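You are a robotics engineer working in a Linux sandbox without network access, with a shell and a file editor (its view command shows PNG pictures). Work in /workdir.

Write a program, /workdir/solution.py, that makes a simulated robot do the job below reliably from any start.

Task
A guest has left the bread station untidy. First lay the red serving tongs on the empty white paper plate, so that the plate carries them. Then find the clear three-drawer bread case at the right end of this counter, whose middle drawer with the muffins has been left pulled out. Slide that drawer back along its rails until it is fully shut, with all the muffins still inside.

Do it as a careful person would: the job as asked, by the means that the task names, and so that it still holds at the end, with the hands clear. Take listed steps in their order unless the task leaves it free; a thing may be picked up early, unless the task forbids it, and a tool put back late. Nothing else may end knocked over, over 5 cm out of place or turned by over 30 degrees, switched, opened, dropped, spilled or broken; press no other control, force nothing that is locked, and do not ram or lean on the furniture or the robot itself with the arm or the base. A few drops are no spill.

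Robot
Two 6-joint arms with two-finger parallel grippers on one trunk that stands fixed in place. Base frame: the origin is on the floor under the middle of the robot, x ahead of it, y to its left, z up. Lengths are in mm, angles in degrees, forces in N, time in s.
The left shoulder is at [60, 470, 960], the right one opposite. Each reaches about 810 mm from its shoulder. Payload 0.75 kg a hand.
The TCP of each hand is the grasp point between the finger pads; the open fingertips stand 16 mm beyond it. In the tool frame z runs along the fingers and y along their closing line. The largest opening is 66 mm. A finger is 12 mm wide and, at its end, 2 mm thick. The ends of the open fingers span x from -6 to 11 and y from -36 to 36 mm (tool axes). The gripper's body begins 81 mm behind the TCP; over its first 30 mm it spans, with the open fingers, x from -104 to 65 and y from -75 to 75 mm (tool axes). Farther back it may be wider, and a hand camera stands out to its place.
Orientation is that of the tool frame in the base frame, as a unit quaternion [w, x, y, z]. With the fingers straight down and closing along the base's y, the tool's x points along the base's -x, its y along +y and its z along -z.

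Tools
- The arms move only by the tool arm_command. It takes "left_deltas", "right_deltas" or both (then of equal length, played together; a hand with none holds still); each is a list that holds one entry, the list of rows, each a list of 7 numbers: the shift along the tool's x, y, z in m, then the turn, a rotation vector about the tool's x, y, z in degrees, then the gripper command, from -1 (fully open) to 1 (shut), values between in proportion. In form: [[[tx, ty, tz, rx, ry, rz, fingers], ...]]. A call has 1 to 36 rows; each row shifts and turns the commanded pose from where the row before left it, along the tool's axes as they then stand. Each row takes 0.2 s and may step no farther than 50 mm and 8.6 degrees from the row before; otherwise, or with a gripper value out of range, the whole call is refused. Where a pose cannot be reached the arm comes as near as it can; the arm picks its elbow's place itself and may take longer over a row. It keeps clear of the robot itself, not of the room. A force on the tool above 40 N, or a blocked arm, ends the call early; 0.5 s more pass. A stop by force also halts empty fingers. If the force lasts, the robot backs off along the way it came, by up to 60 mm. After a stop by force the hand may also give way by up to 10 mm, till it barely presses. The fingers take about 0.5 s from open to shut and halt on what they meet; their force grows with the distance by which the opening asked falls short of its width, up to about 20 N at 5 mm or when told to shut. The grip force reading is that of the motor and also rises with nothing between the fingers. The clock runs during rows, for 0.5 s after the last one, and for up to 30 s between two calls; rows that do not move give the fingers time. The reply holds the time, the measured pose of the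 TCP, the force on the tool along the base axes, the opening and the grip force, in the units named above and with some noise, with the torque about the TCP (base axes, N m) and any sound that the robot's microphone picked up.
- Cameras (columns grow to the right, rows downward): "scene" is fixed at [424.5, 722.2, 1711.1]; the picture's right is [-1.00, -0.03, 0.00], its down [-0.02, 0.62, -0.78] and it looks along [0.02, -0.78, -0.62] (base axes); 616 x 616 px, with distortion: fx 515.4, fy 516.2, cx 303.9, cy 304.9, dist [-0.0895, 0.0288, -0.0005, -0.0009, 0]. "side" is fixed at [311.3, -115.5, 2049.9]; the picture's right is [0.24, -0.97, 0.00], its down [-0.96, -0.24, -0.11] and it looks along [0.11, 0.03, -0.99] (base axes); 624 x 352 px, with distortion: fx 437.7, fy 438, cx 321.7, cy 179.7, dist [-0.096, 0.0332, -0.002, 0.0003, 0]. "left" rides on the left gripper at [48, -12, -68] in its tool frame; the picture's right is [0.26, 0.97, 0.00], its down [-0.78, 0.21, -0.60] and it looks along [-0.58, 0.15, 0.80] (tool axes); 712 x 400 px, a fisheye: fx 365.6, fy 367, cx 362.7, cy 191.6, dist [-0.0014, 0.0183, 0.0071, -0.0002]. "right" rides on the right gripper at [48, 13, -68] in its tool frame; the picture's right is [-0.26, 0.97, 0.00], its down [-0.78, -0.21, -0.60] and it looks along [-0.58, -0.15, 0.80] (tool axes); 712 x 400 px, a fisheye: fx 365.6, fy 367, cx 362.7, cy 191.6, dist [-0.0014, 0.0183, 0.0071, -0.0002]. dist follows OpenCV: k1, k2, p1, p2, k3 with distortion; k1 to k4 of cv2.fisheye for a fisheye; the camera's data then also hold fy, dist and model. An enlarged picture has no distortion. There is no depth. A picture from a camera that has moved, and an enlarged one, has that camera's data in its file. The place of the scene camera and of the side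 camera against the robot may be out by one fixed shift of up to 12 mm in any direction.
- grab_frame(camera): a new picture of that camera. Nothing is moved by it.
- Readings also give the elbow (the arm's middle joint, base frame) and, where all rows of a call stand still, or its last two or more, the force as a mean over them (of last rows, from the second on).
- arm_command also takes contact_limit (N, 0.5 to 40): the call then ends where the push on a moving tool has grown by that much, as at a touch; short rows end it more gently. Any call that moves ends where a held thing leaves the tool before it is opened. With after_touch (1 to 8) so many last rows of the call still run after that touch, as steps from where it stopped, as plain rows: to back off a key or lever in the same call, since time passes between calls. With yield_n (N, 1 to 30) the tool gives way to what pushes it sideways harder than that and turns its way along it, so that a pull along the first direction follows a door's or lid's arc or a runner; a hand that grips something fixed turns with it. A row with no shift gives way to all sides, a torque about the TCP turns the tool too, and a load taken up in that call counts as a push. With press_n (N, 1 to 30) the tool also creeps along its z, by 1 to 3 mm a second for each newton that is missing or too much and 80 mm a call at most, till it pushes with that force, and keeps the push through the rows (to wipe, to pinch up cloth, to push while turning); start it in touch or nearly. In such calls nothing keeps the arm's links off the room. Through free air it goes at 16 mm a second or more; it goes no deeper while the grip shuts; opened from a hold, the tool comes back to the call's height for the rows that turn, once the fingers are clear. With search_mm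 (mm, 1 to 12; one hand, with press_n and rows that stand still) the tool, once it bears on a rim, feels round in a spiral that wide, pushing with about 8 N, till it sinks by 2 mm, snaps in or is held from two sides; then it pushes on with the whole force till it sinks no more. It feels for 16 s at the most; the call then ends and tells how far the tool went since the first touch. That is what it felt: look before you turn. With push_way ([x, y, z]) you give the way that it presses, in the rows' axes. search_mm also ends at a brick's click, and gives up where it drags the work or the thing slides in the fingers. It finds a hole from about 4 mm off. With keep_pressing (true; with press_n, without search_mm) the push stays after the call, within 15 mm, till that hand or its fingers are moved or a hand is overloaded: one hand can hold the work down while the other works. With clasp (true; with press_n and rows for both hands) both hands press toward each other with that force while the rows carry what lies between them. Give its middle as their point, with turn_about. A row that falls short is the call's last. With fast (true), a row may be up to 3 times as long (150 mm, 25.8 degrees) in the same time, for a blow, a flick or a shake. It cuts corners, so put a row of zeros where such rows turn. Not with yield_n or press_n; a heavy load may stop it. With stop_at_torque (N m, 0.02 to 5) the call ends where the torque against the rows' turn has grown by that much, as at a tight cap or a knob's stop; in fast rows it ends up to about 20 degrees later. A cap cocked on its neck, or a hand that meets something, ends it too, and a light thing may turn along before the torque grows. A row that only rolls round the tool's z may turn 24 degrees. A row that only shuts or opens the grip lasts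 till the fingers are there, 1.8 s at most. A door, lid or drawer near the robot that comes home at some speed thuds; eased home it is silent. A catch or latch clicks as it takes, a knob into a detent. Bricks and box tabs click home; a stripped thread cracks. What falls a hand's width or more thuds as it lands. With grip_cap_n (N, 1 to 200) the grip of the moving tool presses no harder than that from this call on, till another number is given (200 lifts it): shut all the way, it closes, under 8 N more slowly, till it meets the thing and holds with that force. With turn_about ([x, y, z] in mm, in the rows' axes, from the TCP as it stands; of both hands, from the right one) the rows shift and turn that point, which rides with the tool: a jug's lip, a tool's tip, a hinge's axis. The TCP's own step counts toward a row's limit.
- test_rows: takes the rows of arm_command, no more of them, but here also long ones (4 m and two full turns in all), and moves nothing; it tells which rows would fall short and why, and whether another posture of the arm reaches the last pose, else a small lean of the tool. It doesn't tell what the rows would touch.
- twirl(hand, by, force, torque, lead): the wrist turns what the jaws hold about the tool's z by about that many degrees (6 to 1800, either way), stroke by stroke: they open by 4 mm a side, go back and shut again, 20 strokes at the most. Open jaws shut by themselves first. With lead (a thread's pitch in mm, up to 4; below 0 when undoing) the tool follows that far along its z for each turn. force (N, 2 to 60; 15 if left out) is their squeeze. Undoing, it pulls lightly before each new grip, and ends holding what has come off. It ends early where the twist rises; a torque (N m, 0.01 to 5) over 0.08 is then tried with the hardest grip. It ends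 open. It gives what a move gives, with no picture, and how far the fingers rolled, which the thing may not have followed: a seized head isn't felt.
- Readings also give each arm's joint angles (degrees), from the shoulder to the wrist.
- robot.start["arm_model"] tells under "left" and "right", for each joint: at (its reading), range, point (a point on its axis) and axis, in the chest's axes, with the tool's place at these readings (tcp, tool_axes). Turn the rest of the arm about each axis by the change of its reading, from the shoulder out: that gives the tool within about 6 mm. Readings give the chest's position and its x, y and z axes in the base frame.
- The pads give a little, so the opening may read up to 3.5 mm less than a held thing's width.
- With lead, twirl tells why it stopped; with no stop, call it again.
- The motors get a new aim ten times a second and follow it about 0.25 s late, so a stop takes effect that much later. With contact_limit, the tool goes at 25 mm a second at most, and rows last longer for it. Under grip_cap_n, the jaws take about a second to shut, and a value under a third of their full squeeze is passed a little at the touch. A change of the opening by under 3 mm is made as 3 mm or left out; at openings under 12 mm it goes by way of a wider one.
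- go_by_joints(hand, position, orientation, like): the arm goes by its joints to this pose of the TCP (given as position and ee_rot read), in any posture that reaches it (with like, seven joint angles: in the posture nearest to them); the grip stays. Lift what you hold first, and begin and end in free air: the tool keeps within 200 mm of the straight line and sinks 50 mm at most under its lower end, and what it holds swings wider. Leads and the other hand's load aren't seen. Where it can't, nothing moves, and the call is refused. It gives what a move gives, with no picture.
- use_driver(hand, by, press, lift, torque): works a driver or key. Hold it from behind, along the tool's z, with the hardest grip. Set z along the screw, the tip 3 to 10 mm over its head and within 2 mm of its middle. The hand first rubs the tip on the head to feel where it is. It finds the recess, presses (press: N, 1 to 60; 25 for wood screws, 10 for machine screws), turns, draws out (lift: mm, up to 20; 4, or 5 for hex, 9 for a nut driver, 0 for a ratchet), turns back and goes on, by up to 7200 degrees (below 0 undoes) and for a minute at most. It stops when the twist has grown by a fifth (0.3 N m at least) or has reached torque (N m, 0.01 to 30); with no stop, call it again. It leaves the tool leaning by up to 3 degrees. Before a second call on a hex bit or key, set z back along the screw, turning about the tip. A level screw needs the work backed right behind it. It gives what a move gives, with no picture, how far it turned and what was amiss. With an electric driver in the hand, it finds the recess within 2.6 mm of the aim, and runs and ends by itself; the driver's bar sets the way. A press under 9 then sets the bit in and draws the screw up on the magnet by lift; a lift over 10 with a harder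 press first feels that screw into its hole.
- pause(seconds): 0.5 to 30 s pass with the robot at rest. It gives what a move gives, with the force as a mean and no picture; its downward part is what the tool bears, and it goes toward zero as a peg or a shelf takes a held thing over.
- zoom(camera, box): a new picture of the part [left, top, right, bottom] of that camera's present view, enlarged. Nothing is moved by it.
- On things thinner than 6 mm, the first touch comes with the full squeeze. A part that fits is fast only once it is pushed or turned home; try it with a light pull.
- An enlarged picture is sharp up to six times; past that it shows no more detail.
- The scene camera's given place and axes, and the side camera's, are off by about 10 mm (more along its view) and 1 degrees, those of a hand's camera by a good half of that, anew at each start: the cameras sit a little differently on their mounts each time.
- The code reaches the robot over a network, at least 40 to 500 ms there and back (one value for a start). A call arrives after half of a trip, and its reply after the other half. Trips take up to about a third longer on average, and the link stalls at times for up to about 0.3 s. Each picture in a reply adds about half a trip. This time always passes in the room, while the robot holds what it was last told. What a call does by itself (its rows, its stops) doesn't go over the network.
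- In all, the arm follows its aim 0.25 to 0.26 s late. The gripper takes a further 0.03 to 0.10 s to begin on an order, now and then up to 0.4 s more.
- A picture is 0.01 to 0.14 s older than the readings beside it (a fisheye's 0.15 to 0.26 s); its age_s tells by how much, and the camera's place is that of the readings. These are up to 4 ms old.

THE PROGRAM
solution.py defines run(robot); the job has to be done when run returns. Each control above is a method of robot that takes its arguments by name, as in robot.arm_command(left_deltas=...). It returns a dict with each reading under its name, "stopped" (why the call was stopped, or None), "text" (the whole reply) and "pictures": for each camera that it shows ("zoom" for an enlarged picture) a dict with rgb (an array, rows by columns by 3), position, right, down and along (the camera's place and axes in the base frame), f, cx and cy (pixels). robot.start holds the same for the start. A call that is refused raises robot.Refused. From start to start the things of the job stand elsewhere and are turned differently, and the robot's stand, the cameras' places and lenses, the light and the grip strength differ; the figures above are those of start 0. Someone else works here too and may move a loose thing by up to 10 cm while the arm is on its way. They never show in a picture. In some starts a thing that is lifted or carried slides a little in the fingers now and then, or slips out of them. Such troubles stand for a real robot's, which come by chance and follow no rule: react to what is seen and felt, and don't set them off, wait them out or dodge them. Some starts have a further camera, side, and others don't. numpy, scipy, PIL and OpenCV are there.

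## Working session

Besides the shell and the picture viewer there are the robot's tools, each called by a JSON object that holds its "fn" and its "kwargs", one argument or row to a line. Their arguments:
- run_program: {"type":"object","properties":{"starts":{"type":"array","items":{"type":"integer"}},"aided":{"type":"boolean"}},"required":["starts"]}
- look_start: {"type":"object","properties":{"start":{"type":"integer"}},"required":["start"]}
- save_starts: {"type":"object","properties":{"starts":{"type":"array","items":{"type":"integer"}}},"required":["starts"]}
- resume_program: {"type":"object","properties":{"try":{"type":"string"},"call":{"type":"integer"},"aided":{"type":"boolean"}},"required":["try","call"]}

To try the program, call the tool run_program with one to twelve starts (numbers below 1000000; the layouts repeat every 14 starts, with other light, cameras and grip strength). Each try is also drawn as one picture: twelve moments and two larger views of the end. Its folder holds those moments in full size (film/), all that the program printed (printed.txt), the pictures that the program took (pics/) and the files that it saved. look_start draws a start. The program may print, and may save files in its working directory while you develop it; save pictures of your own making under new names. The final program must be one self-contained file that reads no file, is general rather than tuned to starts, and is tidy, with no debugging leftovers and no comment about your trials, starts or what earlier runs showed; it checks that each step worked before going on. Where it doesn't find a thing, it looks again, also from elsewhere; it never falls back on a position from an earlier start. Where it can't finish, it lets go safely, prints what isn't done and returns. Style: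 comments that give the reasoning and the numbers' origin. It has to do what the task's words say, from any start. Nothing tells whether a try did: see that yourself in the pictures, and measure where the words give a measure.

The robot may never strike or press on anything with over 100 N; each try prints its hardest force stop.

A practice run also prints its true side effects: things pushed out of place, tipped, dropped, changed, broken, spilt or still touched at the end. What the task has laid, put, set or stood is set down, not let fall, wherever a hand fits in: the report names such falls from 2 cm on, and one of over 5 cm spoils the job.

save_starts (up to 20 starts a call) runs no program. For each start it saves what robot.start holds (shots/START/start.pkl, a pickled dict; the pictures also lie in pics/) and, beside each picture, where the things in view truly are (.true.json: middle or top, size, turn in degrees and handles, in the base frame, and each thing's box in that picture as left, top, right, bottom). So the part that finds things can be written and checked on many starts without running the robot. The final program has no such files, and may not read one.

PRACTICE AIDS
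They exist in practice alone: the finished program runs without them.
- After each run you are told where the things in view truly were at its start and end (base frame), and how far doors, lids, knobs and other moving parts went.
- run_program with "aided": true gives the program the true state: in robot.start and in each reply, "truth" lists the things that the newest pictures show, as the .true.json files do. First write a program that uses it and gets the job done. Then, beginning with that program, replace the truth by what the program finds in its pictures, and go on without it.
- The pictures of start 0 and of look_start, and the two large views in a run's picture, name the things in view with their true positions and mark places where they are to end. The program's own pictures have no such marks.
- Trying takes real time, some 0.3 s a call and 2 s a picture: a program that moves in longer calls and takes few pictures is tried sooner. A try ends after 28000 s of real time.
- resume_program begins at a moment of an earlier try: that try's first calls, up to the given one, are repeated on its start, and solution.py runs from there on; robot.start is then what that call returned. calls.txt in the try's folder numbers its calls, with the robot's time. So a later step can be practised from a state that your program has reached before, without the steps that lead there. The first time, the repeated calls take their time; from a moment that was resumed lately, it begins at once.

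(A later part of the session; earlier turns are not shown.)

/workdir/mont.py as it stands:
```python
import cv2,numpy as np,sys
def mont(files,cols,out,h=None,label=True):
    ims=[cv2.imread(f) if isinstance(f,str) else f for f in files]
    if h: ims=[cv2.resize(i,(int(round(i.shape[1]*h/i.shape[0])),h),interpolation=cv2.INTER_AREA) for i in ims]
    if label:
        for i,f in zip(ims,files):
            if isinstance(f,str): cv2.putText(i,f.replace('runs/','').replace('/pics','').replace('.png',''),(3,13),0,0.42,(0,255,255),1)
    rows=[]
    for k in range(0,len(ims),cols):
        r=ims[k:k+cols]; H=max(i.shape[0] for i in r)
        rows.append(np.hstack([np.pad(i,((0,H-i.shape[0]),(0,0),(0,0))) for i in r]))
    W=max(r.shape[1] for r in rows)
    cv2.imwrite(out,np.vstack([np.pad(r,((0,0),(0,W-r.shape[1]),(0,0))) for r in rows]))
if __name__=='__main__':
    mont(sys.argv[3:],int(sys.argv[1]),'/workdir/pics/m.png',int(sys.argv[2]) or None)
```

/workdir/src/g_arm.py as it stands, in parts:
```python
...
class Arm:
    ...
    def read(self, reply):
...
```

```bash
cd /workdir && cat src/h_job.py dev_tail.py build.py lg.py
```

```text
# ---------------------------------------------------------------------------------------------
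# The job

# How far a guess at the tongs may be off (sideways, in height, in tilt, in heading). A fixed camera
# is too far away to tell height or tilt; the hand is off level by some degrees.
FAR_SLACK = (30.0, 1.0, 1.0, 10.0)
NEAR_SLACK = (30.0, 15.0, 4.0, 8.0)
HELD_WIDTH = (8.0, 20.0)    # both arms of the tongs, squeezed together, read 12 mm; one alone, 5 mm
REST_BEARINGS = {"left": 90.0, "right": 0.0}    # out of the cameras' way; a wall is near the right arm

PUSH_TILT = 65.0            # so flat that the hand's bracket passes under the top drawer's handle
PUSH_Z = HANDLE_Z + 45.0    # on the drawer's front, where fingers and camera clear its handle
PUSH_SHORT = 21.0           # from the TCP to the front's inner face while the fingertips touch it


class Job:
    def __init__(self, robot):
        self.robot = robot
        self.arms = {side: Arm(robot, side) for side in SHOULDERS}
        self.cameras = [name for name in ("scene", "side") if name in robot.start["pictures"]]
        self.shifts = {name: np.zeros(3) for name in self.cameras}
        self.undone = ["the tongs aren't on the plate", "the drawer isn't shut"]

    def view(self, camera):
        return View(self.robot.grab_frame(camera=camera)["pictures"][camera])

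    # Looking

    def survey(self):
        """The station and the tongs in it, as the first camera that shows them all places them."""
        for side, arm in self.arms.items():
            if abs(arm.aim[3] - REST_BEARINGS[side]) > 5.0:
                arm.swing(REST_BEARINGS[side])
        for camera in self.cameras:
            view = self.view(camera)
            plate_score, plate = find_plate(view)
            edge_score, edge, heading = find_edge(view, plate)
            holder_score, holder = find_holder(view, plate, heading)
            muffin_score, muffins, _ = find_muffins(view, heading)
            tongs = find_tongs(view, FAR_SLACK)
            note("survey", camera, plate_score, edge_score, holder_score, muffin_score, tongs and (tongs.match, tongs.seen))
            if plate_score > 0.65 and edge_score > 0.4 and holder_score > 0.3 and muffin_score > 0.4 and tongs:
                return Station(camera, edge, heading, plate, holder, muffins, self.shifts[camera]), tongs
        raise Trouble("no camera shows the plate, the tongs and the drawer")

    def tie(self, station, tongs, closing=0.0):
        """Look at the plate again, and set the station's shift by these tongs of the arms' frame."""
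        view = self.view(station.camera)
        expected = Tongs(tongs.place - station.shift, turned(tongs.heading))
        seen = find_tongs(view, FAR_SLACK, expected, closing)
        if seen and abs(wrap(seen.heading - tongs.heading)) < 20.0:
            station.shift[:2] = (tongs.place - seen.place)[:2]
        score, plate = find_plate(view, station.plate)
        note("tie", seen and (seen.match, seen.seen, wrap(seen.heading - tongs.heading)), station.shift, score, plate - station.plate)
        if score > 0.7:
            station.plate = plate

    # The tongs

    def lay_tongs(self):
        laid = False
        for _ in range(7):
            station, tongs = self.survey()
            if laid:
                # Seen as if on the counter, tongs on the plate seem a centimetre or two farther off.
                view = self.view(station.camera)
                tongs = fit_tongs(view, Tongs(tongs.place + (ON_PLATE_Z - TONGS_Z) * UP, tongs.axes), FAR_SLACK)
                off = np.linalg.norm((tongs.place - station.plate)[:2])
                note("off", off)
                if off < 40.0:
                    return station
            leg = plan_leg(station, Tongs(tongs.place + station.shift, tongs.axes))
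            arm = self.arms[leg.side]
            try:
                laid = False
                held = self.pick(arm, station, Tongs(tongs.place + station.shift, tongs.axes), leg)
                laid = self.put(arm, station, held)
            except Setback as setback:
                print(f"Trying again: {setback}.")
            self.withdraw(arm)
        raise Trouble("too many tries at the tongs went wrong")

    def pick(self, arm, station, tongs, leg):
        """Go down to the tongs, led by the hand camera, and lift them. Gives their pose in the hand."""
        hover = above(leg.grip, LOOK_HEIGHTS[0])
        arm.swing(bearing(arm.side, hover))
        arm.travel(hover)
        stage, planned = 0, False
        for _ in range(10):
            before = tongs
            tongs = find_tongs(arm.view(), NEAR_SLACK, Tongs(tongs.place, turned(tongs.heading)))
            if tongs is None:
                raise Setback("the hand camera doesn't show the tongs")
            note("hand", stage, tongs.match, tongs.seen, tongs.place, tongs.heading, Rotation.from_matrix(turned(tongs.heading).T @ tongs.axes).as_rotvec(degrees=True), arm.mount)
            heading = arm.aim[3] + wrap(2 * (tongs.heading - arm.aim[3])) / 2
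            if not planned or np.linalg.norm(tongs.place - before.place) > 35.0:
                # Only now is it known where the station stands for the arms, or the tongs were moved.
                self.tie(station, tongs)
                leg = plan_leg(station, tongs, [(arm.side, heading, tilt) for tilt in TILTS])
                other = plan_leg(station, tongs)
                note("plan", leg, other)
                if other.cost < leg.cost - 1.0:
                    raise Setback("the tongs call for another grip")
                if leg.margin < -10.0:
                    raise Trouble("the tongs lie where no arm has room to take them to the plate")
                stage, planned = 0, True
            grip = pose_at(tongs.place + GRIP_ABOVE * UP, heading, leg.grip[4])
            ahead, aside, high = (arm.pose - above(grip, LOOK_HEIGHTS[stage]))[:3] @ turned(heading)
            twist = abs(arm.pose[3] - heading)
            if stage == 2 and abs(aside) < 4.0 and abs(ahead) < 12.0 and twist < 4.0:
                break
            # Come down a stage only when roughly in line, lest the hand sweep sideways low down.
            if stage < 2 and np.hypot(ahead, aside) < 30.0 and twist < 15.0:
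                stage += 1
            arm.reach(above(grip, LOOK_HEIGHTS[stage]), within=5.0, tries=2)
        else:
            raise Setback("the hand doesn't come into line with the tongs")

        arm.reach(raised(grip, 14.0), step=8.0)
        arm.sink(grip[2], grip[2])
        mark("bottom", arm)
        if arm.pose[2] > grip[2] + 9.0:
            raise Setback("the fingers stand on something")
        arm.set_fingers(1.0)
        mark("gripped", arm)
        if not HELD_WIDTH[0] < arm.width < HELD_WIDTH[1]:
            raise Setback(f"the fingers closed to {arm.width:.0f} mm, not on both arms of the tongs")
        held = (arm.pose[2] - tongs.place[2], 180.0 * round((tongs.heading - heading) / 180.0))
        arm.reach(raised(arm.pose * [1, 1, 1, 1, 1, 0], CARRY_HEIGHT), within=5.0, step=8.0)
        mark("lifted", arm)
        return held

    def put(self, arm, station, held):
        """Carry the tongs and lay them down; True if on the plate, False if on the way to it."""
        tilt = arm.pose[4]
        for _ in range(4):
            tongs = Tongs(arm.pose[:3] - held[0] * UP, turned(arm.pose[3] + held[1]))
            self.tie(station, tongs, TONGS_SPREAD)
            start = pose_at(arm.pose[:3], arm.pose[3], tilt)
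            leg = plan_leg(station, Tongs(start[:3] - (CARRY_HEIGHT + GRIP_ABOVE) * UP, tongs.axes), [(arm.side, start[3], tilt)])
            note("carry", leg)
            end = carried(leg.end)
            if np.linalg.norm((end - start)[:2]) < (10.0 if leg.onto_plate else 30.0):
                break
            _, via = best_way(arm.side, start, end, station)
            for pose in np.vstack([between(start, carried(via), 45.0), between(carried(via), end, 45.0)]):
                arm.reach(pose)
                if not HELD_WIDTH[0] < arm.width < HELD_WIDTH[1]:
                    raise Setback("the tongs slipped out")
            arm.reach(end, within=5.0, tries=2)
            mark("carried", arm)
            if not leg.onto_plate:
                break
        rest = leg.end[2] - GRIP_ABOVE + held[0]
        arm.reach(raised(arm.pose, rest + 18.0 - arm.pose[2]), step=6.0)
        if not arm.sink(rest - 25.0, rest):
            raise Setback("nothing bears the tongs where they were to lie")
        mark("down", arm)
        arm.set_fingers(0.3, -0.1, -1.0)
        mark("opened", arm)
        return leg.onto_plate

    def withdraw(self, arm):
        """Open the hand, draw it straight up off the counter and tuck the arm."""
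        if arm.fingers > -1.0:
            if arm.width > HELD_WIDTH[0]:
                arm.sink(TONGS_Z - 10.0, TONGS_Z)
            arm.set_fingers(-1.0)
        grip = pose_at([*arm.pose[:2], TONGS_Z], *arm.pose[3:5])
        if arm.pose[2] < TONGS_Z + 60.0:
            arm.reach(raised(arm.pose, 40.0, 15.0), within=10.0, tries=2, step=8.0)
        hover = above(grip, LOOK_HEIGHTS[0] + 15.0)
        arm.travel(hover, tucked(arm.side, bearing(arm.side, hover)))

    # The drawer

    def shut_drawer(self, station):
        arm = self.arms["right"]
        depth, middle, _ = station.local(station.muffins + station.shift)
        inward = unit(station.heading)

        def pose(depth):
            return pose_at(station.placed(np.array([depth, middle, PUSH_Z])), station.heading, PUSH_TILT)

        touch, home = depth - PANE_AHEAD - PUSH_SHORT, CASE_DEPTH - PUSH_SHORT
        arm.travel(pose(touch - 70.0))
        arm.set_fingers(1.0)
        arm.reach(pose(touch - 45.0), within=5.0, tries=2)
        mark("prepush", arm)
        clicked, sliding = False, []
        for _ in range(80):
            before = station.local(arm.pose[:3])[0]
            push = -arm.force @ inward
            step = 10.0 if before < home - 35.0 and push < 25.0 else 3.0
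            aim = arm.aim + np.clip(pose(before) - arm.pose, -1.0, 1.0) + [*(step * inward), 0, 0, 0]
            try:
                arm.travel(aim, step=5.0)
            except Setback:
                break
            now, push = station.local(arm.pose[:3])[0], -arm.force @ inward
            note("push", now - home, now - before, push, arm.heard)
            clicked |= "click" in arm.heard
            if now - before > 0.6 * step:
                sliding.append(push)
            elif clicked and push > np.median(sliding[-5:]) + 8.0:
                break
            if push > 35.0:
                break
        arm.travel(pose(now - 60.0), step=10.0)
        arm.travel(pose(touch - 70.0), tucked("right", 0.0))
        mark("after", arm)


def run(robot):
    job = Job(robot)
    try:
        station = job.lay_tongs()
        job.undone.pop(0)
        job.shut_drawer(station)
        job.undone.pop(0)
    except Trouble as trouble:
        print(f"Not done: {' and '.join(job.undone)}, because {trouble}.")
    else:
        print("Done: the tongs lie on the plate and the drawer is shut.")


# ======== DEV ONLY ========
import pickle, time, traceback
np.set_printoptions(precision=1, suppress=True, linewidth=250)
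LOG = []
SPY = None
def _fmt(a):
    if isinstance(a, (float, np.floating)): return "%.2f" % a
    if isinstance(a, tuple): return "(" + " ".join(map(_fmt, a)) + ")"
    if isinstance(a, Leg): return "[%s plate=%s cost %.2f margin %.0f grip %s end %s]" % (a.side, a.onto_plate, a.cost, a.margin, a.grip[:5], a.end[:5])
    return str(a)
def note(*a):
    print("##", " ".join(map(_fmt, a)))
def mark(tag, arm):
    print("@@", tag, "pose", arm.pose, "lead", arm.aim - arm.pose, "w", arm.width)
    if MARK_PICS and tag in MARK_PICS:
        SPY.tag = tag
        SPY.grab_frame(camera=arm.side)
        SPY.tag = ""
MARK_PICS = ("gripped", "lifted", "carried", "down")
class Spy:
    def __init__(s, robot):
        s.r = robot; s.start = robot.start; s.Refused = robot.Refused; s.last = robot.start; s.tag = ""; s.n = 0; s.known = {}; s.t = time.process_time()
    def truth(s, r):
        out = []
        for t in r.get("truth") or []:
            if t["name"] == "roll tongs": v = "T%s y%s t%s f%s" % ([int(x) for x in t["handles"][0]], int(t["yaw"]), t["tilt"], int(t["foot_top_z"][0]))
            elif t["name"] == "paper plate": v = "P%s" % [int(x) for x in t["centre"]]
            elif t["name"] == "muffin drawer": v = "D%s" % t["now"]
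            else: continue
            if s.known.get(t["name"]) != v: out.append(v)
            s.known[t["name"]] = v
        return " ".join(out)
    def arm_command(s, **k):
        r = s.r.arm_command(**k); s.last = r; s.n += 1
        side = "left" if "left_deltas" in k else "right"
        extra = [l for l in r["text"].split("\n") if "joints allow" not in l and not l.startswith(("left_", "right_", "chest", "time_s"))]
        print("%3d t%.0f" % (s.n, r["time_s"]), side[0], len(k[side + "_deltas"][0]), np.array(r[side + "_position"]), "F", np.round(r[side + "_ft_force"]), "w", r[side + "_gripper_width"], s.truth(r), extra or "")
        return r
    def grab_frame(s, camera):
        r = s.r.grab_frame(camera=camera); s.n += 1
        pic = dict(r["pictures"][camera]); pic.pop("rgb")
        LOG.append(dict(n=s.n, tag=s.tag, cam=camera, pic=pic, truth=r.get("truth"), last={k: v for k, v in s.last.items() if k not in ("pictures", "text", "arm_model")}))
        print("%3d pic" % s.n, camera, s.truth(r))
        return r
    def __getattr__(s, k): return getattr(s.r, k)
_run = run
def run(robot):
    global SPY
    SPY = Spy(robot)
    try: _run(SPY)
    except Exception: print(traceback.format_exc())
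    pickle.dump(LOG, open("log.pkl", "wb"))
    print("cpu %.0f" % (time.process_time() - SPY.t))
import sys,glob,re
s=''.join(open(f).read() for f in sorted(glob.glob('/workdir/src/[a-z]_*.py')))
if sys.argv[1]=='dev': s+=open('/workdir/dev_tail.py').read()
else: s=re.sub(r'^ *(note|mark)\(.*\)\n','',s,flags=re.M)
open('/workdir/solution.py','w').write(s)
compile(s,'solution.py','exec'); print(len(s.splitlines()),'lines')
from dv import *
from mont import mont
import time,sys
exec(''.join(open(f).read() for f in sorted(glob.glob('/workdir/src/[a-f]_*.py'))))
np.set_printoptions(precision=1,suppress=True,linewidth=220)
def entries(run):
    L=pickle.load(open(f'/workdir/runs/{run}/log.pkl','rb'))
    for e in L:
        f=glob.glob(f"/workdir/runs/{run}/pics/{e['n']:03d}_*.png")[0]
        e['file']=f
    return L
def view_of(e):
    p=dict(e['pic']); p['rgb']=cv2.imread(e['file'])[:,:,::-1].copy(); return View(p)
def tr(e,name):
    return next((t for t in e['truth'] or [] if t['name']==name),None)
def tcp(e,side):
    w,x,y,z=e['last'][side+'_ee_rot']; return np.array(e['last'][side+'_position']),Rotation.from_quat([x,y,z,w]).as_matrix()
```

```bash
cd /workdir && ls runs runs/007_start6 runs/007_start6/pics && cat runs/007_start6/printed.txt | cut -c1-220 && cat runs/007_start6/calls.txt | head -20 && cat t13.py dv.py
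```

```text
runs:
003_start0
004_start0
005_start0
006_start0
007_start1
007_start2
007_start3
007_start4
007_start5
007_start6
007_start7

runs/007_start6:
calls.txt
film
film.png
log.pkl
pics
printed.txt
solution.py

runs/007_start6/pics:
000_left.json
000_left.png
000_right.json
000_right.png
000_scene.json
000_scene.png
000_side.json
000_side.png
003_scene.json
003_scene.png
007_left.json
007_left.png
008_scene.json
008_scene.png
011_left.json
011_left.png
014_left.json
014_left.png
021_left.json
021_left.png
025_left.json
025_left.png
026_scene.json
026_scene.png
042_left.json
042_left.png
043_scene.json
043_scene.png
060_left.json
060_left.png
061_scene.json
061_scene.png
084_scene.json
084_scene.png
085_side.json
085_side.png
  1 t5 l 22 [  59.8  709.3 1154.2] F [ 0. -7. -7.] w 66.0 T[490, 291, 880] y40 t0 f865 P[490, 22, 873] D150.0 
  2 pic scene 
## survey scene 0.84 0.99 0.86 0.86 (0.96 1.00)
  3 t15 l 32 [ 269.5  351.8 1154.8] F [2. 1. 2.] w 66.0  
  4 t19 l 16 [446.9 252.8 997.4] F [-13.  12.  -4.] w 66.0  
  5 pic left 
## hand 0 0.98 0.72 [503.1 300.6 881.3] 38.92 [ 3.  1. -0.] (0.79 [-0.6  0.9 -2.5])
  6 pic scene 
## tie (0.96 1.00 2.32) [4.4 5.1 0. ] 0.97 [0. 4. 0.]
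## plan [left plate=True cost 0.92 margin 9 grip [503.1 300.6 886.3  38.9  26. ] end [490.4  23.1 899.  -80.   26. ]] [left plate=True cost 0.92 margin 9 grip [503.1 300.6 886.3  38.9  26. ] end [490.4  23.1 899.  -80.  
  7 t23 l 7 [483.6 279.5 960.9] F [ 4. -4.  6.] w 66.0  
  8 t24 l 2 [481.6 283.4 955.8] F [ 3. -4.  6.] w 66.0  
  9 pic left 
## hand 1 0.99 0.59 [502.4 301.4 882.1] 38.49 [ 2.7  1.8 -0. ] (0.79 [-0.6  0.9 -2.5])
 10 t26 l 5 [501.9 301.4 926.6] F [ 1. -2.  6.] w 66.0  
 11 pic left 
## hand 2 0.99 0.58 [501.  300.8 882.2] 38.45 [ 1.6  1.6 -0. ] (0.79 [-0.6  0.9 -2.5])
 12 t28 l 5 [501.8 302.6 901.2] F [ 4. -3.  6.] w 66.0  
 13 t29 l 2 [502.4 302.1 896.9] F [ 5. -2.  8.] w 66.0  
 14 t30 l 2 [502.6 301.9 892.9] F [ 4. -4.  7.] w 66.0  
 15 t31 l 2 [502.6 301.8 888.9] F [ 2. -2.  6.] w 66.0  
@@ bottom pose [502.6 301.8 888.9  38.3  26.2   0.1] lead [-2.   0.5 -3.6 -0.1 -0.6 -0. ] w 66.0
 16 t33 l 4 [502.2 302.4 888.4] F [ 2. -0.  4.] w 11.3 T[496, 281, 881] y33 t2 f864 
@@ gripped pose [502.2 302.4 888.4  38.5  26.    0. ] lead [-1.6 -0.1 -3.1 -0.3 -0.3  0. ] w 11.3
 17 pic left 
 18 t36 l 7 [496.9 305.  911.8] F [ -2.   1. -11.] w 11.2 T[490, 284, 904] y33 t1 f887 
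 19 t37 l 5 [502.7 301.7 932.4] F [ 0. -1. -9.] w 11.2 T[496, 280, 924] y33 t2 f907 
@@ lifted pose [502.7 301.7 932.4  38.2  26.    0.2] lead [ 3.2 -2.  19.5  1.2  0.9 -2.8] w 11.2
 20 pic left 
 21 pic scene 
## tie (0.93 0.71 4.96) [4.1 6.1 0. ] 0.93 [2. 0. 0.]
## carry [left plate=True cost 0.92 margin 9 grip [502.7 301.7 887.4  38.2  26. ] end [492.1  24.1 899.  -80.   26. ]]
 22 t40 l 5 [489.9 274.6 936.5] F [ 16. -11.  -2.] w 11.2 T[480, 254, 929] y23 t3 f910 
 23 t42 l 5 [470.5 250.  931.8] F [ 15. -12.  -1.] w 11.2 T[457, 232, 925] y12 t3 f907 
 24 t43 l 5 [453.1 224.5 930.4] F [ 14. -12.  -2.] w 11.2 T[437, 209, 924] y1 t3 f905 
 25 t45 l 5 [437.8 198.7 930.4] F [ 13. -12.  -2.] w 11.2 T[419, 186, 924] y-9 t3 f905 
 26 t47 l 5 [440.5 174.9 939.5] F [-12.  11.  -2.] w 11.2 T[420, 165, 933] y-20 t3 f913 
 27 t48 l 5 [452.8 148.4 929.9] F [-12.  12.  -1.] w 11.2 T[431, 143, 924] y-31 t3 f904 
 28 t50 l 5 [460.7 123.  929.7] F [-14.  12.  -4.] w 11.2 T[439, 122, 924] y-42 t3 f903 
 29 t52 l 5 [469.9  99.2 928.9] F [-15.  12.  -5.] w 11.2 T[448, 102, 923] y-52 t3 f904 
 30 t53 l 5 [476.1  73.4 929.3] F [-18.  15.  -5.] w 11.2 T[456, 80, 924] y-64 t3 f904 
 31 t55 l 5 [484.2  48.6 929.7] F [-18.  14.  -4.] w 11.2 T[466, 59, 924] y-74 t3 f904 
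 32 t57 l 5 [494.3  25.5 928.8] F [-23.  19.  -6.] w 11.2 T[478, 39, 924] y-85 t2 f904 
 33 t58 l 2 [492.6  23.7 929.9] F [-24.  19.  -6.] w 11.2 T[477, 37, 924] y-85 t3 f904 
@@ carried pose [492.6  23.7 929.9 -80.   26.1  -0.3] lead [-1.  -2.8  8.3 -0.3  1.3  0.1] w 11.2
 34 pic left 
 35 pic scene 
## tie (0.92 0.97 4.03) [-224.2  411.1    0. ] 0.89 [-4. -4.  0.]
## carry [left plate=True cost 40.89 margin -30 grip [492.6  23.7 884.9 -80.   26. ] end [ 259.8  425.1  899.  -100.    26. ]]
 36 t61 l 2 [492.6  23.7 929.9] F [-24.  20.  -5.] w 11.2  
 37 t63 l 5 [470.2  58.3 912.3] F [ 22. -18.  -1.] w 11.2 T[455, 72, 907] y-87 t2 f890 
 38 t65 l 5 [450.3  96.3 934.3] F [ 18. -14.   0.] w 11.2 T[436, 111, 929] y-88 t3 f909 
 39 t66 l 5 [429.3 133.1 933.4] F [ 17. -12.  -1.] w 11.2 T[415, 148, 928] y-90 t3 f907 
 40 t68 l 5 [408.  169.  933.7] F [ 15. -10.  -1.] w 11.2 T[395, 184, 928] y-92 t3 f908 
 41 t70 l 5 [388.3 206.1 933.3] F [13. -8. -4.] w 11.2 T[376, 222, 927] y-94 t2 f907 
 42 t71 l 5 [366.3 242.3 932.1] F [14. -8. -4.] w 11.2 T[354, 259, 926] y-96 t2 f906 
 43 t73 l 5 [344.2 279.2 932.5] F [13. -6. -4.] w 11.2 T[333, 296, 926] y-98 t2 f907 
 44 t75 l 5 [323.8 315.4 931.8] F [14. -5. -4.] w 11.2 T[313, 332, 925] y-99 t2 f906 
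 45 t76 l 5 [301.7 351.3 931.8] F [14. -3. -2.] w 11.2 T[292, 369, 925] y-102 t2 f906 
 46 t78 l 5 [281.2 388.8 930.5] F [13. -2. -3.] w 11.2 T[272, 407, 923] y-103 t2 f905 
 47 t80 l 5 [259.4 425.1 931.6] F [12.  0. -2.] w 11.2 T[251, 444, 924] y-106 t2 f906 
 48 t81 l 2 [259.2 425.1 931.4] F [9. 0. 2.] w 11.2 T[250, 444, 924] y-106 t2 f906 
@@ carried pose [ 259.2  425.1  931.4 -100.2   26.1    0. ] lead [-1.4  1.1 -0.3  0.3 -0.1 -0.1] w 11.2
 49 pic left 
 50 pic scene 
## tie (0.93 0.95 24.10) [-224.2  411.1    0. ] 0.93 [4. 4. 0.]
## carry [left plate=True cost 1.09 margin 9 grip [ 259.2  425.1  886.4 -100.2   26. ] end [ 263.8  429.1  899.  -100.    26. ]]
 51 t85 l 4 [259.3 426.  920.9] F [1. 1. 7.] w 11.2 T[251, 445, 914] y-106 t1 f897 
 52 t86 l 2 [259.1 425.9 917.2] F [2. 1. 7.] w 11.2 T[250, 445, 910] y-106 t1 f893 
 53 t87 l 2 [259.2 426.5 913.2] F [3. 0. 7.] w 11.2 T[251, 446, 905] y-106 t1 f889 
 54 t88 l 2 [259.9 426.6 908.9] F [2. 1. 7.] w 11.2 T[251, 446, 901] y-106 t1 f885 
 55 t89 l 2 [259.5 426.4 905. ] F [3. 1. 6.] w 11.2 T[251, 446, 897] y-106 t1 f881 
 56 t90 l 2 [259.3 426.6 901.3] F [3. 1. 7.] w 11.2 T[251, 446, 894] y-106 t1 f877 
 57 t91 l 2 [259.9 426.5 896.7] F [1. 1. 7.] w 11.2 T[251, 446, 889] y-105 t1 f872 
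 58 t92 l 2 [260.1 426.5 892.9] F [2. 1. 7.] w 11.2 T[251, 446, 885] y-105 t1 f869 
 59 t93 l 2 [261.  426.6 889.1] F [2. 1. 7.] w 11.2 T[252, 446, 882] y-105 t1 f865 
 60 t94 l 2 [260.1 426.6 885.5] F [3. 1. 7.] w 11.2 T[251, 446, 878] y-105 t1 f861 
 61 t95 l 2 [260.1 427.  881. ] F [3. 0. 7.] w 11.2 T[251, 446, 873] y-106 t1 f857 
 62 t96 l 2 [260.  426.7 877. ] F [2. 2. 7.] w 11.2 T[251, 446, 869] y-105 t1 f853 
Trying again: nothing bears the tongs where they were to lie.
 63 t98 l 2 [260.8 426.9 872.7] F [2. 1. 6.] w 11.2 T[252, 446, 865] y-105 t1 f848 
 64 t99 l 2 [261.1 426.8 869.1] F [2. 2. 6.] w 11.2 T[252, 446, 861] y-105 t1 f845 
 65 t100 l 4 [260.7 426.2 869. ] F [-0.  0.  5.] w 65.8 T[35, 484, 25] y81 t75 f5 ['heard: thud, thud']
 66 t103 l 7 [257.8 439.4 901.9] F [  0.  -3. -10.] w 65.8 T[2, 489, 15] y88 t0 f0 
 67 t108 l 23 [ 295.3  507.8 1155.7] F [ -8.  -1. -12.] w 65.8  
 68 t113 l 22 [  60.   708.2 1152.7] F [  0.  -9. -12.] w 65.8  
 69 pic scene 
## survey scene 0.82 0.99 0.86 0.86 None
 70 pic side 
## survey side 0.96 0.98 0.76 0.88 None
Not done: the tongs aren't on the plate and the drawer isn't shut, because no camera shows the plate, the tongs and the drawer.
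cpu 16
1 5.0 s arm_command
2 5.2 s grab_frame
3 15.4 s arm_command
4 19.2 s arm_command
5 19.4 s grab_frame
6 19.9 s grab_frame
7 22.6 s arm_command
8 23.8 s arm_command
9 23.9 s grab_frame
10 25.8 s arm_command
11 26.0 s grab_frame
12 27.8 s arm_command
13 28.9 s arm_command
14 29.9 s arm_command
15 31.0 s arm_command
16 33.3 s arm_command
17 33.5 s grab_frame
18 35.6 s arm_command
19 37.3 s arm_command
20 37.4 s grab_frame
from lg import *
L={e['n']:e for e in entries('007_start6')}
v=view_of(L[35]); exp=Tongs(np.array([488.5,17.6,922.]),turned(-80))
a=fit_tongs(v,exp,(30,1,1,10),7.); b=find_tongs(v,(30,1,1,10),exp,7.)
print(a.match,a.seen,a.place,a.heading,b.match,b.seen,b.place,b.heading)
v2=view_of(L[34])
mont([overlay(globals(),v,a,7.,pad=60,h=400),overlay(globals(),v,b,7.,pad=60,h=400),cv2.imread(L[34]['file'])],3,'pics/m.png')
import cv2,numpy as np,json,pickle,glob
def load(path):
    j=json.load(open(path.replace('.png','.json')))
    p={k:(np.array(v) if isinstance(v,list) else v) for k,v in j.items()}
    p['rgb']=cv2.imread(path)[:,:,::-1].copy(); return p
def start(n): return pickle.load(open(f'/workdir/shots/{n}/start.pkl','rb'))
def truth(n):
    th={'muffin':[],'bagel':[]}
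    for f in glob.glob(f'/workdir/shots/{n}/pics/*.true.json'):
        for t in json.load(open(f))['things']:
            if t['name'] in('muffin','bagel'):
                if t['centre'] not in th[t['name']]: th[t['name']].append(t['centre'])
            else: th[t['name']]=t
    return th
def project(p,P):
    P=np.asarray(P,float); d=P-p['position']
    c=np.stack([d@p['right'],d@p['down'],d@p['along']],-1)
    x,y=c[...,0]/c[...,2],c[...,1]/c[...,2]
    if p.get('model')=='fisheye':
        r=np.hypot(c[...,0],c[...,1]); th=np.arctan2(r,c[...,2]); k=p['dist']
        td=th*(1+k[0]*th**2+k[1]*th**4+k[2]*th**6+k[3]*th**8); x,y=c[...,0]*td/r,c[...,1]*td/r
    elif 'dist' in p:
        k1,k2,p1,p2,k3=p['dist']; r2=x*x+y*y; f=1+k1*r2+k2*r2**2+k3*r2**3
        x,y=x*f+2*p1*x*y+p2*(r2+2*x*x),y*f+p1*(r2+2*y*y)+2*p2*x*y
    return np.stack([x*p['f']+p['cx'],y*p.get('fy',p['f'])+p['cy']],-1)
def rays(p,uv):
    uv=np.asarray(uv,float).reshape(-1,1,2); K=np.array([[p['f'],0,p['cx']],[0,p.get('fy',p['f']),p['cy']],[0,0,1]])
    if p.get('model')=='fisheye': n=cv2.fisheye.undistortPoints(uv,K,np.array(p['dist'],float))
    else: n=cv2.undistortPoints(uv,K,np.array(p.get('dist',np.zeros(5)),float))
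    n=n.reshape(-1,2); d=p['along']+n[:,:1]*p['right']+n[:,1:]*p['down']
    return d/np.linalg.norm(d,axis=1,keepdims=True)
def station(n):
    t=truth(n); h=np.array(t['muffin drawer']['handles'][0]); v=np.array(t['paper plate']['centre'])[:2]-h[:2]
    a=np.arctan2(v[1],v[0])-np.arctan2(350,48); R=np.array([[np.cos(a),-np.sin(a),0],[np.sin(a),np.cos(a),0],[0,0,1]])
    return np.array([h[0],h[1],0]),R
def overlay(ns,view,t,closing=0.,pad=25,h=300,full=False):
    im=np.clip(view.rgb,0,255).astype(np.uint8)[:,:,::-1].copy(); uv=view.pixels(ns['tongs_parts'](closing)@t.axes.T+t.place)
    lo=np.clip(uv.reshape(-1,2).min(0)-pad,0,view.size-20).astype(int); hi=np.clip(uv.reshape(-1,2).max(0)+pad,lo+20,view.size).astype(int)
    if full: lo=np.array([0,0]); hi=view.size
    k=min(h/(hi[1]-lo[1]),1.8*h/(hi[0]-lo[0])); im=cv2.resize(im[lo[1]:hi[1],lo[0]:hi[0]],None,fx=k,fy=k,interpolation=cv2.INTER_CUBIC)
    m=np.zeros(im.shape[:2],np.uint8)
    for p in uv: cv2.fillConvexPoly(m,cv2.convexHull(np.int32(np.clip((p-lo+.5)*k-.5,-9000,9000)*16)),255,8,4)
    cv2.drawContours(im,cv2.findContours(m,cv2.RETR_LIST,cv2.CHAIN_APPROX_NONE)[0],-1,(0,255,0),1)
    return im
def true_grip(t):
    a=np.radians(t['yaw']); return np.array(t['handles'][0])+15*np.array([np.cos(a),np.sin(a),0])
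```

```bash
cd /workdir && python3 - <<'E'
s=open('lg.py').read()
s=s.replace('''    for e in L:
        f=glob.glob(f"/workdir/runs/{run}/pics/{e['n']:03d}_*.png")[0]
        e['file']=f
''','''    F=[f for f in sorted(glob.glob(f"/workdir/runs/{run}/pics/*.png")) if not f.split('/')[-1].startswith('000')]
    assert len(F)==len(L),(len(F),len(L))
    for e,f in zip(L,F): e['file']=f
''')
open('lg.py','w').write(s)
E
python3 t13.py; cat mont.py
```

```text
0.7011405825614929 0.4337756633758545 [488.1  18.8 921.2] -79.19464301076589 0.9222826957702637 0.9782992005348206 [ 715.8 -380.6  922.3] -76.41121814141138
import cv2,numpy as np,sys
def mont(files,cols,out,h=None,label=True):
    ims=[cv2.imread(f) if isinstance(f,str) else f for f in files]
    if h: ims=[cv2.resize(i,(int(round(i.shape[1]*h/i.shape[0])),h),interpolation=cv2.INTER_AREA) for i in ims]
    if label:
        for i,f in zip(ims,files):
            if isinstance(f,str): cv2.putText(i,f.replace('runs/','').replace('/pics','').replace('.png',''),(3,13),0,0.42,(0,255,255),1)
    rows=[]
    for k in range(0,len(ims),cols):
        r=ims[k:k+cols]; H=max(i.shape[0] for i in r)
        rows.append(np.hstack([np.pad(i,((0,H-i.shape[0]),(0,0),(0,0))) for i in r]))
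    W=max(r.shape[1] for r in rows)
    cv2.imwrite(out,np.vstack([np.pad(r,((0,0),(0,W-r.shape[1]),(0,0))) for r in rows]))
if __name__=='__main__':
    mont(sys.argv[3:],int(sys.argv[1]),'/workdir/pics/m.png',int(sys.argv[2]) or None)
```

View /workdir/pics/m.png

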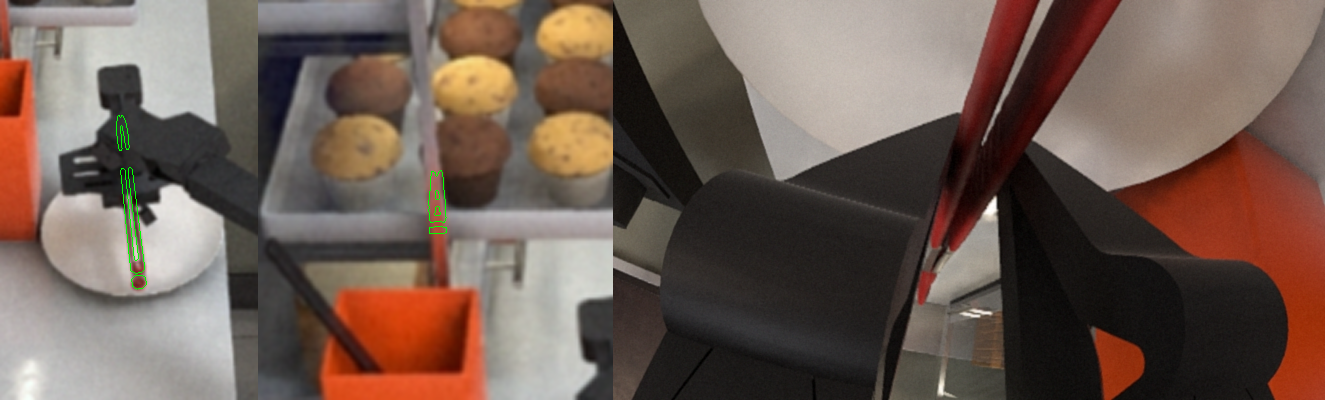

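```bash
cd /workdir && cut -c1-260 runs/007_start7/printed.txt | sed -n 1,135p
```

```text
  1 t5 l 22 [  61.3  709.  1153.5] F [ 1. -9. -8.] w 66.0 T[545, 8, 880] y174 t0 f865 P[492, -200, 873] D150.0 
  2 pic scene 
## survey scene 0.94 0.84 0.74 0.85 (0.95 1.00)
  3 t16 l 34 [ 208.   285.  1155.7] F [-6.  8. -8.] w 66.0  
  4 t21 l 19 [433.1  11.2 996.5] F [-11.  25.  -6.] w 66.0  
  5 pic left 
## hand 0 0.99 0.53 [533.   18.1 864.3] 177.89 [ 5.5 -4.3  0.2] (0.74 [ 3.1 -3.5 -7.8])
  6 pic scene 
## tie (0.97 1.00 -2.93) [-1.5 25.   0. ] 0.95 [2. 0. 0.]
## plan [left plate=False cost 1.26 margin 10 grip [533.   18.1 869.3  -2.1  37. ] end [467.8  -5.7 885.    0.   37. ]] [left plate=False cost 1.26 margin 10 grip [533.   18.1 869.3  -2.1  37. ] end [467.8  -5.7 885.    0.   37. ]]
  7 t26 l 8 [489.   21.3 938.7] F [-17.  22.  -3.] w 66.0  
  8 pic left 
## hand 1 1.00 0.50 [536.1  18.6 870.7] 178.13 [ 6.9 -3.7  0.2] (0.74 [ 3.1 -3.5 -7.8])
  9 t28 l 6 [538.3  16.6 913.9] F [-23.  29.  -4.] w 66.0  
 10 pic left 
## hand 2 1.00 0.44 [535.8  16.6 875.4] 177.93 [ 7.1 -4.2  0.3] (0.74 [ 3.1 -3.5 -7.8])
 11 t30 l 4 [538.   17.5 895.5] F [-20.  25.  -1.] w 66.0  
 12 t31 l 2 [538.4  17.8 892.3] F [-3.  4.  4.] w 66.0  
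 13 t32 l 2 [539.2  16.8 891.3] F [ 0. -1.  6.] w 66.0  
 14 t33 l 2 [539.1  16.7 887.8] F [ 5. -7.  6.] w 66.0  
 15 t34 l 2 [539.   17.  883.6] F [ 4. -6.  6.] w 66.0  
 16 t36 l 2 [539.2  16.7 880.3] F [ 4. -6.  6.] w 66.0  
@@ bottom pose [539.2  16.7 880.3  -1.5  37.2  -0.4] lead [-1.9 -0.7 -2.6  0.2 -0.1 -0.6] w 66.0
 17 t38 l 4 [539.6  16.9 878.3] F [  8. -11.   7.] w 11.8 T[548, 18, 881] y166 t3 f863 
@@ gripped pose [539.6  16.9 878.3  -1.3  37.2  -0.5] lead [-2.3 -0.9 -0.6  0.  -0.1 -0.4] w 11.8
 18 pic left 
 19 t40 l 7 [539.1  19.  907.6] F [-17.  23.  -6.] w 11.8 T[548, 21, 911] y167 t5 f890 
 20 t42 l 4 [538.8  17.6 912.2] F [ 1.  1. -4.] w 11.8 T[548, 19, 915] y167 t4 f896 
 21 t43 l 3 [540.   16.1 917.8] F [ 0.  2. -7.] w 11.8 T[549, 18, 921] y167 t4 f902 
 22 t45 l 2 [538.9  16.1 916.7] F [-15.  19.  -4.] w 11.8 T[548, 18, 920] y167 t4 f902 ['stops so far: 1, the hardest at 40 N', 'stopped in row 2 (left hand): the force on the tool passed its limit at 40 N (the readings are from after the stop); the commanded 
Trying again: the left arm was stopped in row 2 (left hand): the force on the tool passed its limit at 40 N (the readings are from after the stop); the commanded pose is now the measured one.
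 23 t46 l 2 [539.2  15.6 916.9] F [ 6. -9.  3.] w 11.8 T[548, 17, 920] y167 t3 f902 ['stops so far: 1, the hardest at 40 N']
 24 t47 l 2 [539.6  14.6 916.8] F [ 7. -9.  6.] w 11.8 T[548, 17, 919] y167 t3 f902 ['stops so far: 1, the hardest at 40 N']
 25 t48 l 2 [539.5  14.3 913.4] F [ 6. -8.  4.] w 11.8 T[548, 16, 916] y167 t3 f899 ['stops so far: 1, the hardest at 40 N']
 26 t49 l 2 [540.   13.7 912. ] F [ 4. -7.  6.] w 11.8 T[549, 15, 915] y167 t3 f897 ['stops so far: 1, the hardest at 40 N']
 27 t50 l 2 [539.7  14.1 906.2] F [ 5. -9.  5.] w 11.8 T[548, 16, 909] y167 t3 f892 ['stops so far: 1, the hardest at 40 N']
 28 t51 l 2 [540.2  13.2 904. ] F [ 4. -6.  6.] w 11.8 T[549, 15, 907] y167 t3 f889 ['stops so far: 1, the hardest at 40 N']
 29 t52 l 2 [539.6  13.9 899.9] F [ 3. -5.  5.] w 11.8 T[548, 16, 902] y167 t3 f885 ['stops so far: 1, the hardest at 40 N']
 30 t54 l 2 [540.1  13.7 896.1] F [ 4. -6.  5.] w 11.8 T[549, 15, 899] y167 t3 f881 ['stops so far: 1, the hardest at 40 N']
 31 t55 l 2 [539.9  14.3 891.7] F [ 5. -6.  6.] w 11.8 T[548, 16, 894] y167 t3 f877 ['stops so far: 1, the hardest at 40 N']
 32 t56 l 2 [540.  14. 887.] F [-2.  2.  4.] w 11.8 T[549, 15, 890] y167 t3 f872 ['stops so far: 1, the hardest at 40 N']
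 33 t57 l 2 [539.8  14.3 881.8] F [ 6. -6.  5.] w 11.8 T[548, 16, 884] y167 t3 f867 ['stops so far: 1, the hardest at 40 N']
 34 t58 l 2 [540.1  14.  879.9] F [ 5. -7.  5.] w 11.8 T[549, 15, 882] y167 t3 f865 ['stops so far: 1, the hardest at 40 N']
 35 t59 l 2 [540.3  13.7 878.4] F [-2.  2.  6.] w 11.8 T[549, 15, 881] y167 t3 f864 ['stops so far: 1, the hardest at 40 N']
 36 t60 l 2 [540.5  13.6 878.3] F [  8. -11.   5.] w 11.8  ['stops so far: 1, the hardest at 40 N']
 37 t62 l 4 [543.3  17.6 880. ] F [ 4. -3.  4.] w 65.5 T[546, 4, 880] y169 t0 f865 ['stops so far: 1, the hardest at 40 N']
 38 t64 l 7 [526.1  17.4 891.7] F [ 20. -25.  -4.] w 65.8  ['stops so far: 1, the hardest at 40 N']
 39 t66 l 5 [526.7  17.6 918.5] F [ 22. -29.   0.] w 65.8  ['stops so far: 1, the hardest at 40 N']
 40 t72 l 25 [ 210.5  281.2 1153.5] F [ 0. -2. -9.] w 65.8  ['stops so far: 1, the hardest at 40 N']
 41 t79 l 34 [  57.7  712.1 1146.6] F [  1. -10.  -9.] w 65.8  ['stops so far: 1, the hardest at 40 N']
 42 pic scene 
## survey scene 0.94 0.85 0.73 0.85 (0.95 1.00)
 43 t91 l 36 [ 212.7  294.5 1155.8] F [ -2.   5. -12.] w 65.8  ['stops so far: 1, the hardest at 40 N']
 44 t92 l 1 [ 212.2  294.  1155.8] F [-0.  2. -5.] w 65.8  ['stops so far: 1, the hardest at 40 N']
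 45 t97 l 18 [ 433.2   45.6 1004.5] F [-11.  18.  -4.] w 65.8  ['stops so far: 1, the hardest at 40 N']
 46 pic left 
## hand 0 0.99 0.52 [534.6  15.1 868.1] 173.40 [ 2.6 -4.2  0.1] (0.74 [ 3.5 -3.5 -8.4])
 47 pic scene 
## tie (0.96 0.79 -3.59) [-0.6 22.4  0. ] 0.95 [2. 0. 0.]
## plan [left plate=False cost 1.24 margin 10 grip [534.6  15.1 873.1  -6.6  37. ] end [468.7  -8.3 885.   -0.   37. ]] [left plate=False cost 1.24 margin 10 grip [534.6  15.1 873.1  -6.6  37. ] end [468.7  -8.3 885.   -0.   37. ]]
 48 t102 l 9 [494.1  15.7 943.3] F [-17.  24.  -4.] w 65.8  ['stops so far: 1, the hardest at 40 N']
 49 pic left 
## hand 1 1.00 0.51 [536.8  15.5 871.7] 173.39 [ 6.9 -3.9  0.2] (0.74 [ 3.5 -3.5 -8.4])
 50 t104 l 6 [537.1  14.7 915.8] F [-23.  27.  -4.] w 65.8  ['stops so far: 1, the hardest at 40 N']
 51 pic left 
## hand 2 1.00 0.38 [533.   14.5 876.7] 173.11 [ 6.5 -3.6  0.2] (0.74 [ 3.5 -3.5 -8.4])
 52 t106 l 4 [535.6  17.4 891.3] F [ 7. -7.  4.] w 65.8  ['stops so far: 1, the hardest at 40 N']
 53 t107 l 2 [535.5  16.9 891.5] F [  8. -10.   4.] w 65.8  ['stops so far: 1, the hardest at 40 N']
 54 t108 l 2 [535.8  16.2 890.4] F [ 7. -9.  5.] w 65.8  ['stops so far: 1, the hardest at 40 N']
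 55 t110 l 2 [535.3  16.5 886.8] F [ 6. -9.  6.] w 65.8  ['stops so far: 1, the hardest at 40 N']
 56 t111 l 2 [535.4  16.  886.4] F [ 4. -4.  6.] w 65.8  ['stops so far: 1, the hardest at 40 N']
 57 t112 l 2 [535.4  16.  882.3] F [ 5. -6.  7.] w 65.8  ['stops so far: 1, the hardest at 40 N']
@@ bottom pose [535.4  16.  882.3  -6.1  37.6  -0.7] lead [ -1.5  -0.9 -14.1  -0.6  -1.3   1. ] w 65.8
 58 t114 l 4 [534.8  15.3 880.7] F [-8. 11.  4.] w 11.5 T[549, 14, 881] y162 t3 f863 ['stops so far: 1, the hardest at 40 N']
@@ gripped pose [534.8  15.3 880.7  -6.   37.4  -0.7] lead [ -0.9  -0.2 -12.5  -0.6  -1.1   1. ] w 11.5
 59 pic left T[549, 14, 881] y162 t3 f864
 60 t117 l 7 [532.3  19.8 898.2] F [-9. 13. -8.] w 11.5 T[547, 20, 899] y162 t5 f877 ['stops so far: 1, the hardest at 40 N']
 61 t118 l 5 [534.   12.9 921.5] F [ 6. -7. -5.] w 11.5 T[549, 13, 922] y163 t4 f904 ['stops so far: 1, the hardest at 40 N']
@@ lifted pose [534.   12.9 921.5  -6.4  36.9   0.8] lead [ 2.4 -2.3 19.7  1.2  1.2 -1.8] w 11.5
 62 pic left 
 63 pic scene T[549, 13, 922] y162 t4 f904
## tie (0.94 0.79 -3.57) [ 1.  18.6  0. ] 0.92 [0. 0. 0.]
## carry [left plate=False cost 1.31 margin 10 grip [534.   12.9 876.5  -6.4  36.9] end [470.3 -12.1 885.    0.   36.9]]
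 64 t121 l 2 [532.6  11.6 925.1] F [ 17. -24.  -2.] w 11.5 T[548, 12, 926] y162 t4 f908 ['stops so far: 1, the hardest at 40 N']
 65 t122 l 4 [527.2  11.4 928.8] F [-12.  14.  -3.] w 11.5 T[542, 12, 929] y163 t3 f912 ['stops so far: 2, the hardest at 40 N', 'stopped in row 3 (left hand): the force on the tool passed its limit at 40 N (the readings are from after the stop); the commanded
Trying again: the left arm was stopped in row 3 (left hand): the force on the tool passed its limit at 40 N (the readings are from after the stop); the commanded pose is now the measured one.
 66 t124 l 2 [528.6   9.8 929.6] F [-4.  4.  1.] w 11.5 T[544, 10, 930] y162 t3 f913 ['stops so far: 2, the hardest at 40 N']
 67 t125 l 2 [528.3   9.6 926.8] F [  6. -10.   6.] w 11.5 T[543, 10, 927] y162 t3 f910 ['stops so far: 2, the hardest at 40 N']
 68 t126 l 2 [528.6   9.3 924.7] F [ 6. -8.  5.] w 11.5 T[543, 9, 925] y162 t3 f908 ['stops so far: 2, the hardest at 40 N']
 69 t127 l 2 [529.7   8.8 922.7] F [ 4. -6.  6.] w 11.5 T[544, 9, 923] y162 t3 f905 ['stops so far: 2, the hardest at 40 N']
 70 t128 l 2 [529.6   9.2 918.5] F [ 4. -7.  6.] w 11.5 T[544, 9, 919] y162 t3 f901 ['stops so far: 2, the hardest at 40 N']
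 71 t129 l 2 [529.1   9.6 914.5] F [ 5. -6.  5.] w 11.5 T[544, 9, 915] y162 t3 f897 ['stops so far: 2, the hardest at 40 N']
 72 t130 l 2 [529.5   9.5 910.3] F [ 4. -6.  5.] w 11.5 T[544, 9, 911] y162 t3 f893 ['stops so far: 2, the hardest at 40 N']
 73 t132 l 2 [529.7   8.8 906.1] F [ 0. -2.  5.] w 11.5 T[545, 8, 907] y162 t3 f889 ['stops so far: 2, the hardest at 40 N']
 74 t133 l 2 [530.    8.7 904.3] F [ 4. -6.  7.] w 11.5 T[545, 8, 905] y162 t3 f887 ['stops so far: 2, the hardest at 40 N']
 75 t134 l 2 [530.3   8.4 899.3] F [ 5. -7.  5.] w 11.5 T[545, 8, 900] y162 t3 f882 ['stops so far: 2, the hardest at 40 N']
 76 t135 l 2 [530.1   8.9 894.9] F [ 5. -7.  4.] w 11.5 T[544, 8, 895] y162 t3 f877 ['stops so far: 2, the hardest at 40 N']
 77 t136 l 2 [530.1   8.8 891.1] F [ 3. -5.  4.] w 11.5 T[545, 8, 892] y162 t3 f874 ['stops so far: 2, the hardest at 40 N']
 78 t137 l 2 [530.4   8.7 887.3] F [ 5. -6.  5.] w 11.5 T[545, 8, 887] y162 t3 f870 ['stops so far: 2, the hardest at 40 N']
 79 t138 l 2 [530.3   8.  882.7] F [ 3. -5.  5.] w 11.5 T[545, 7, 883] y162 t3 f865 ['stops so far: 2, the hardest at 40 N']
 80 t139 l 2 [530.8   7.8 880.5] F [ 4. -6.  6.] w 11.5 T[545, 7, 881] y162 t2 f864 ['stops so far: 2, the hardest at 40 N']
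 81 t140 l 2 [531.6   7.3 880.2] F [  8. -12.  11.] w 11.5 T[546, 6, 881] y162 t2 f864 ['stops so far: 2, the hardest at 40 N']
 82 t142 l 2 [531.7   7.3 880.2] F [ 3. -6.  6.] w 11.5  ['stops so far: 2, the hardest at 40 N']
 83 t144 l 4 [534.2  11.5 880.1] F [ 7. -8.  7.] w 65.0 T[541, -5, 880] y165 t0 f865 ['stops so far: 2, the hardest at 40 N']
 84 t146 l 7 [515.9  14.3 891.2] F [ 18. -22.  -5.] w 65.8  ['stops so far: 2, the hardest at 40 N']
 85 t147 l 5 [517.2  13.8 916.9] F [  9. -10.  -6.] w 65.8  ['stops so far: 2, the hardest at 40 N']
 86 t153 l 24 [ 210.5  282.4 1150. ] F [  0.  -2. -11.] w 65.8  ['stops so far: 2, the hardest at 40 N']
 87 t160 l 34 [  61.9  714.  1144.4] F [ 1. -4.  1.] w 65.8  ['stops so far: 2, the hardest at 40 N']
 88 pic scene 
## survey scene 0.94 0.85 0.73 0.85 (0.95 1.00)
 89 t174 l 36 [ 218.   294.3 1152. ] F [-1.  3. -9.] w 65.8  ['stops so far: 2, the hardest at 40 N']
 90 t175 l 1 [ 217.4  293.1 1152.1] F [ 1.  1. -4.] w 65.8  ['stops so far: 2, the hardest at 40 N']
 91 t179 l 18 [ 434.8   39.2 1005.1] F [-11.  18.  -5.] w 65.8  ['stops so far: 2, the hardest at 40 N']
 92 pic left 
## hand 0 0.99 0.49 [530.9   5.2 867.7] 168.97 [ 5.6 -4.4  0.2] (0.81 [ 3.5 -3.8 -8.8])
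 93 pic scene 
## tie (0.97 0.83 -3.25) [-0.1 21.5  0. ] 0.95 [2. 0. 0.]
## plan [left plate=False cost 1.23 margin 10 grip [530.9   5.2 872.7 -11.   37. ] end [469.2  -9.2 885.   -0.   37. ]] [left plate=False cost 1.23 margin 10 grip [530.9   5.2 872.7 -11.   37. ] end [469.2  -9.2 885.   -0.   37. ]]
 94 t185 l 9 [490.7   7.9 944.6] F [-17.  24.  -4.] w 65.8 T[589, 80, 880] y-175 t0 f865 ['stops so far: 2, the hardest at 40 N']
 95 t187 l 2 [493.1  11.8 942.1] F [-5.  7.  0.] w 65.8  ['stops so far: 2, the hardest at 40 N']
 96 pic left 
## hand 1 0.99 0.37 [567.4  90.8 866.5] -169.60 [ 5.7 -5.4  0.3] (0.81 [ 3.5 -3.8 -8.8])
 97 pic scene 
## tie (0.96 1.00 -4.86) [-10.9  25.8   0. ] 0.94 [0. 0. 0.]
## plan [left plate=False cost 1.44 margin 5 grip [567.4  90.8 871.5  10.4  37. ] end [460.8  30.  885.   15.   37. ]] [left plate=False cost 1.44 margin 5 grip [567.4  90.8 871.5  10.4  37. ] end [460.8  30.  885.   15.   37. ]]
 98 t196 l 10 [473.2  74.1 965.9] F [ 17. -21.   0.] w 65.8  ['stops so far: 2, the hardest at 40 N']
 99 t197 l 3 [469.5  74.1 984.4] F [ 11. -13.  -3.] w 65.8  ['stops so far: 2, the hardest at 40 N']
100 pic left 
## hand 0 0.99 0.52 [578.5  90.6 863.7] -171.46 [ 5.9 -4.6  0.2] (0.81 [ 3.5 -3.8 -8.8])
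101 t200 l 8 [532.1  85.3 960.9] F [-19.  18.  -3.] w 65.8  ['stops so far: 2, the hardest at 40 N']
102 t202 l 3 [540.4  82.8 939.1] F [-19.  20.  -3.] w 65.8  ['stops so far: 2, the hardest at 40 N']
103 pic left 
## hand 1 0.99 0.49 [579.7  88.6 870.9] -171.34 [ 7.1 -4.5  0.3] (0.81 [ 3.5 -3.8 -8.8])
104 t204 l 5 [579.4  87.9 913.3] F [-24.  24.  -3.] w 65.8  ['stops so far: 2, the hardest at 40 N']
105 pic left 
```

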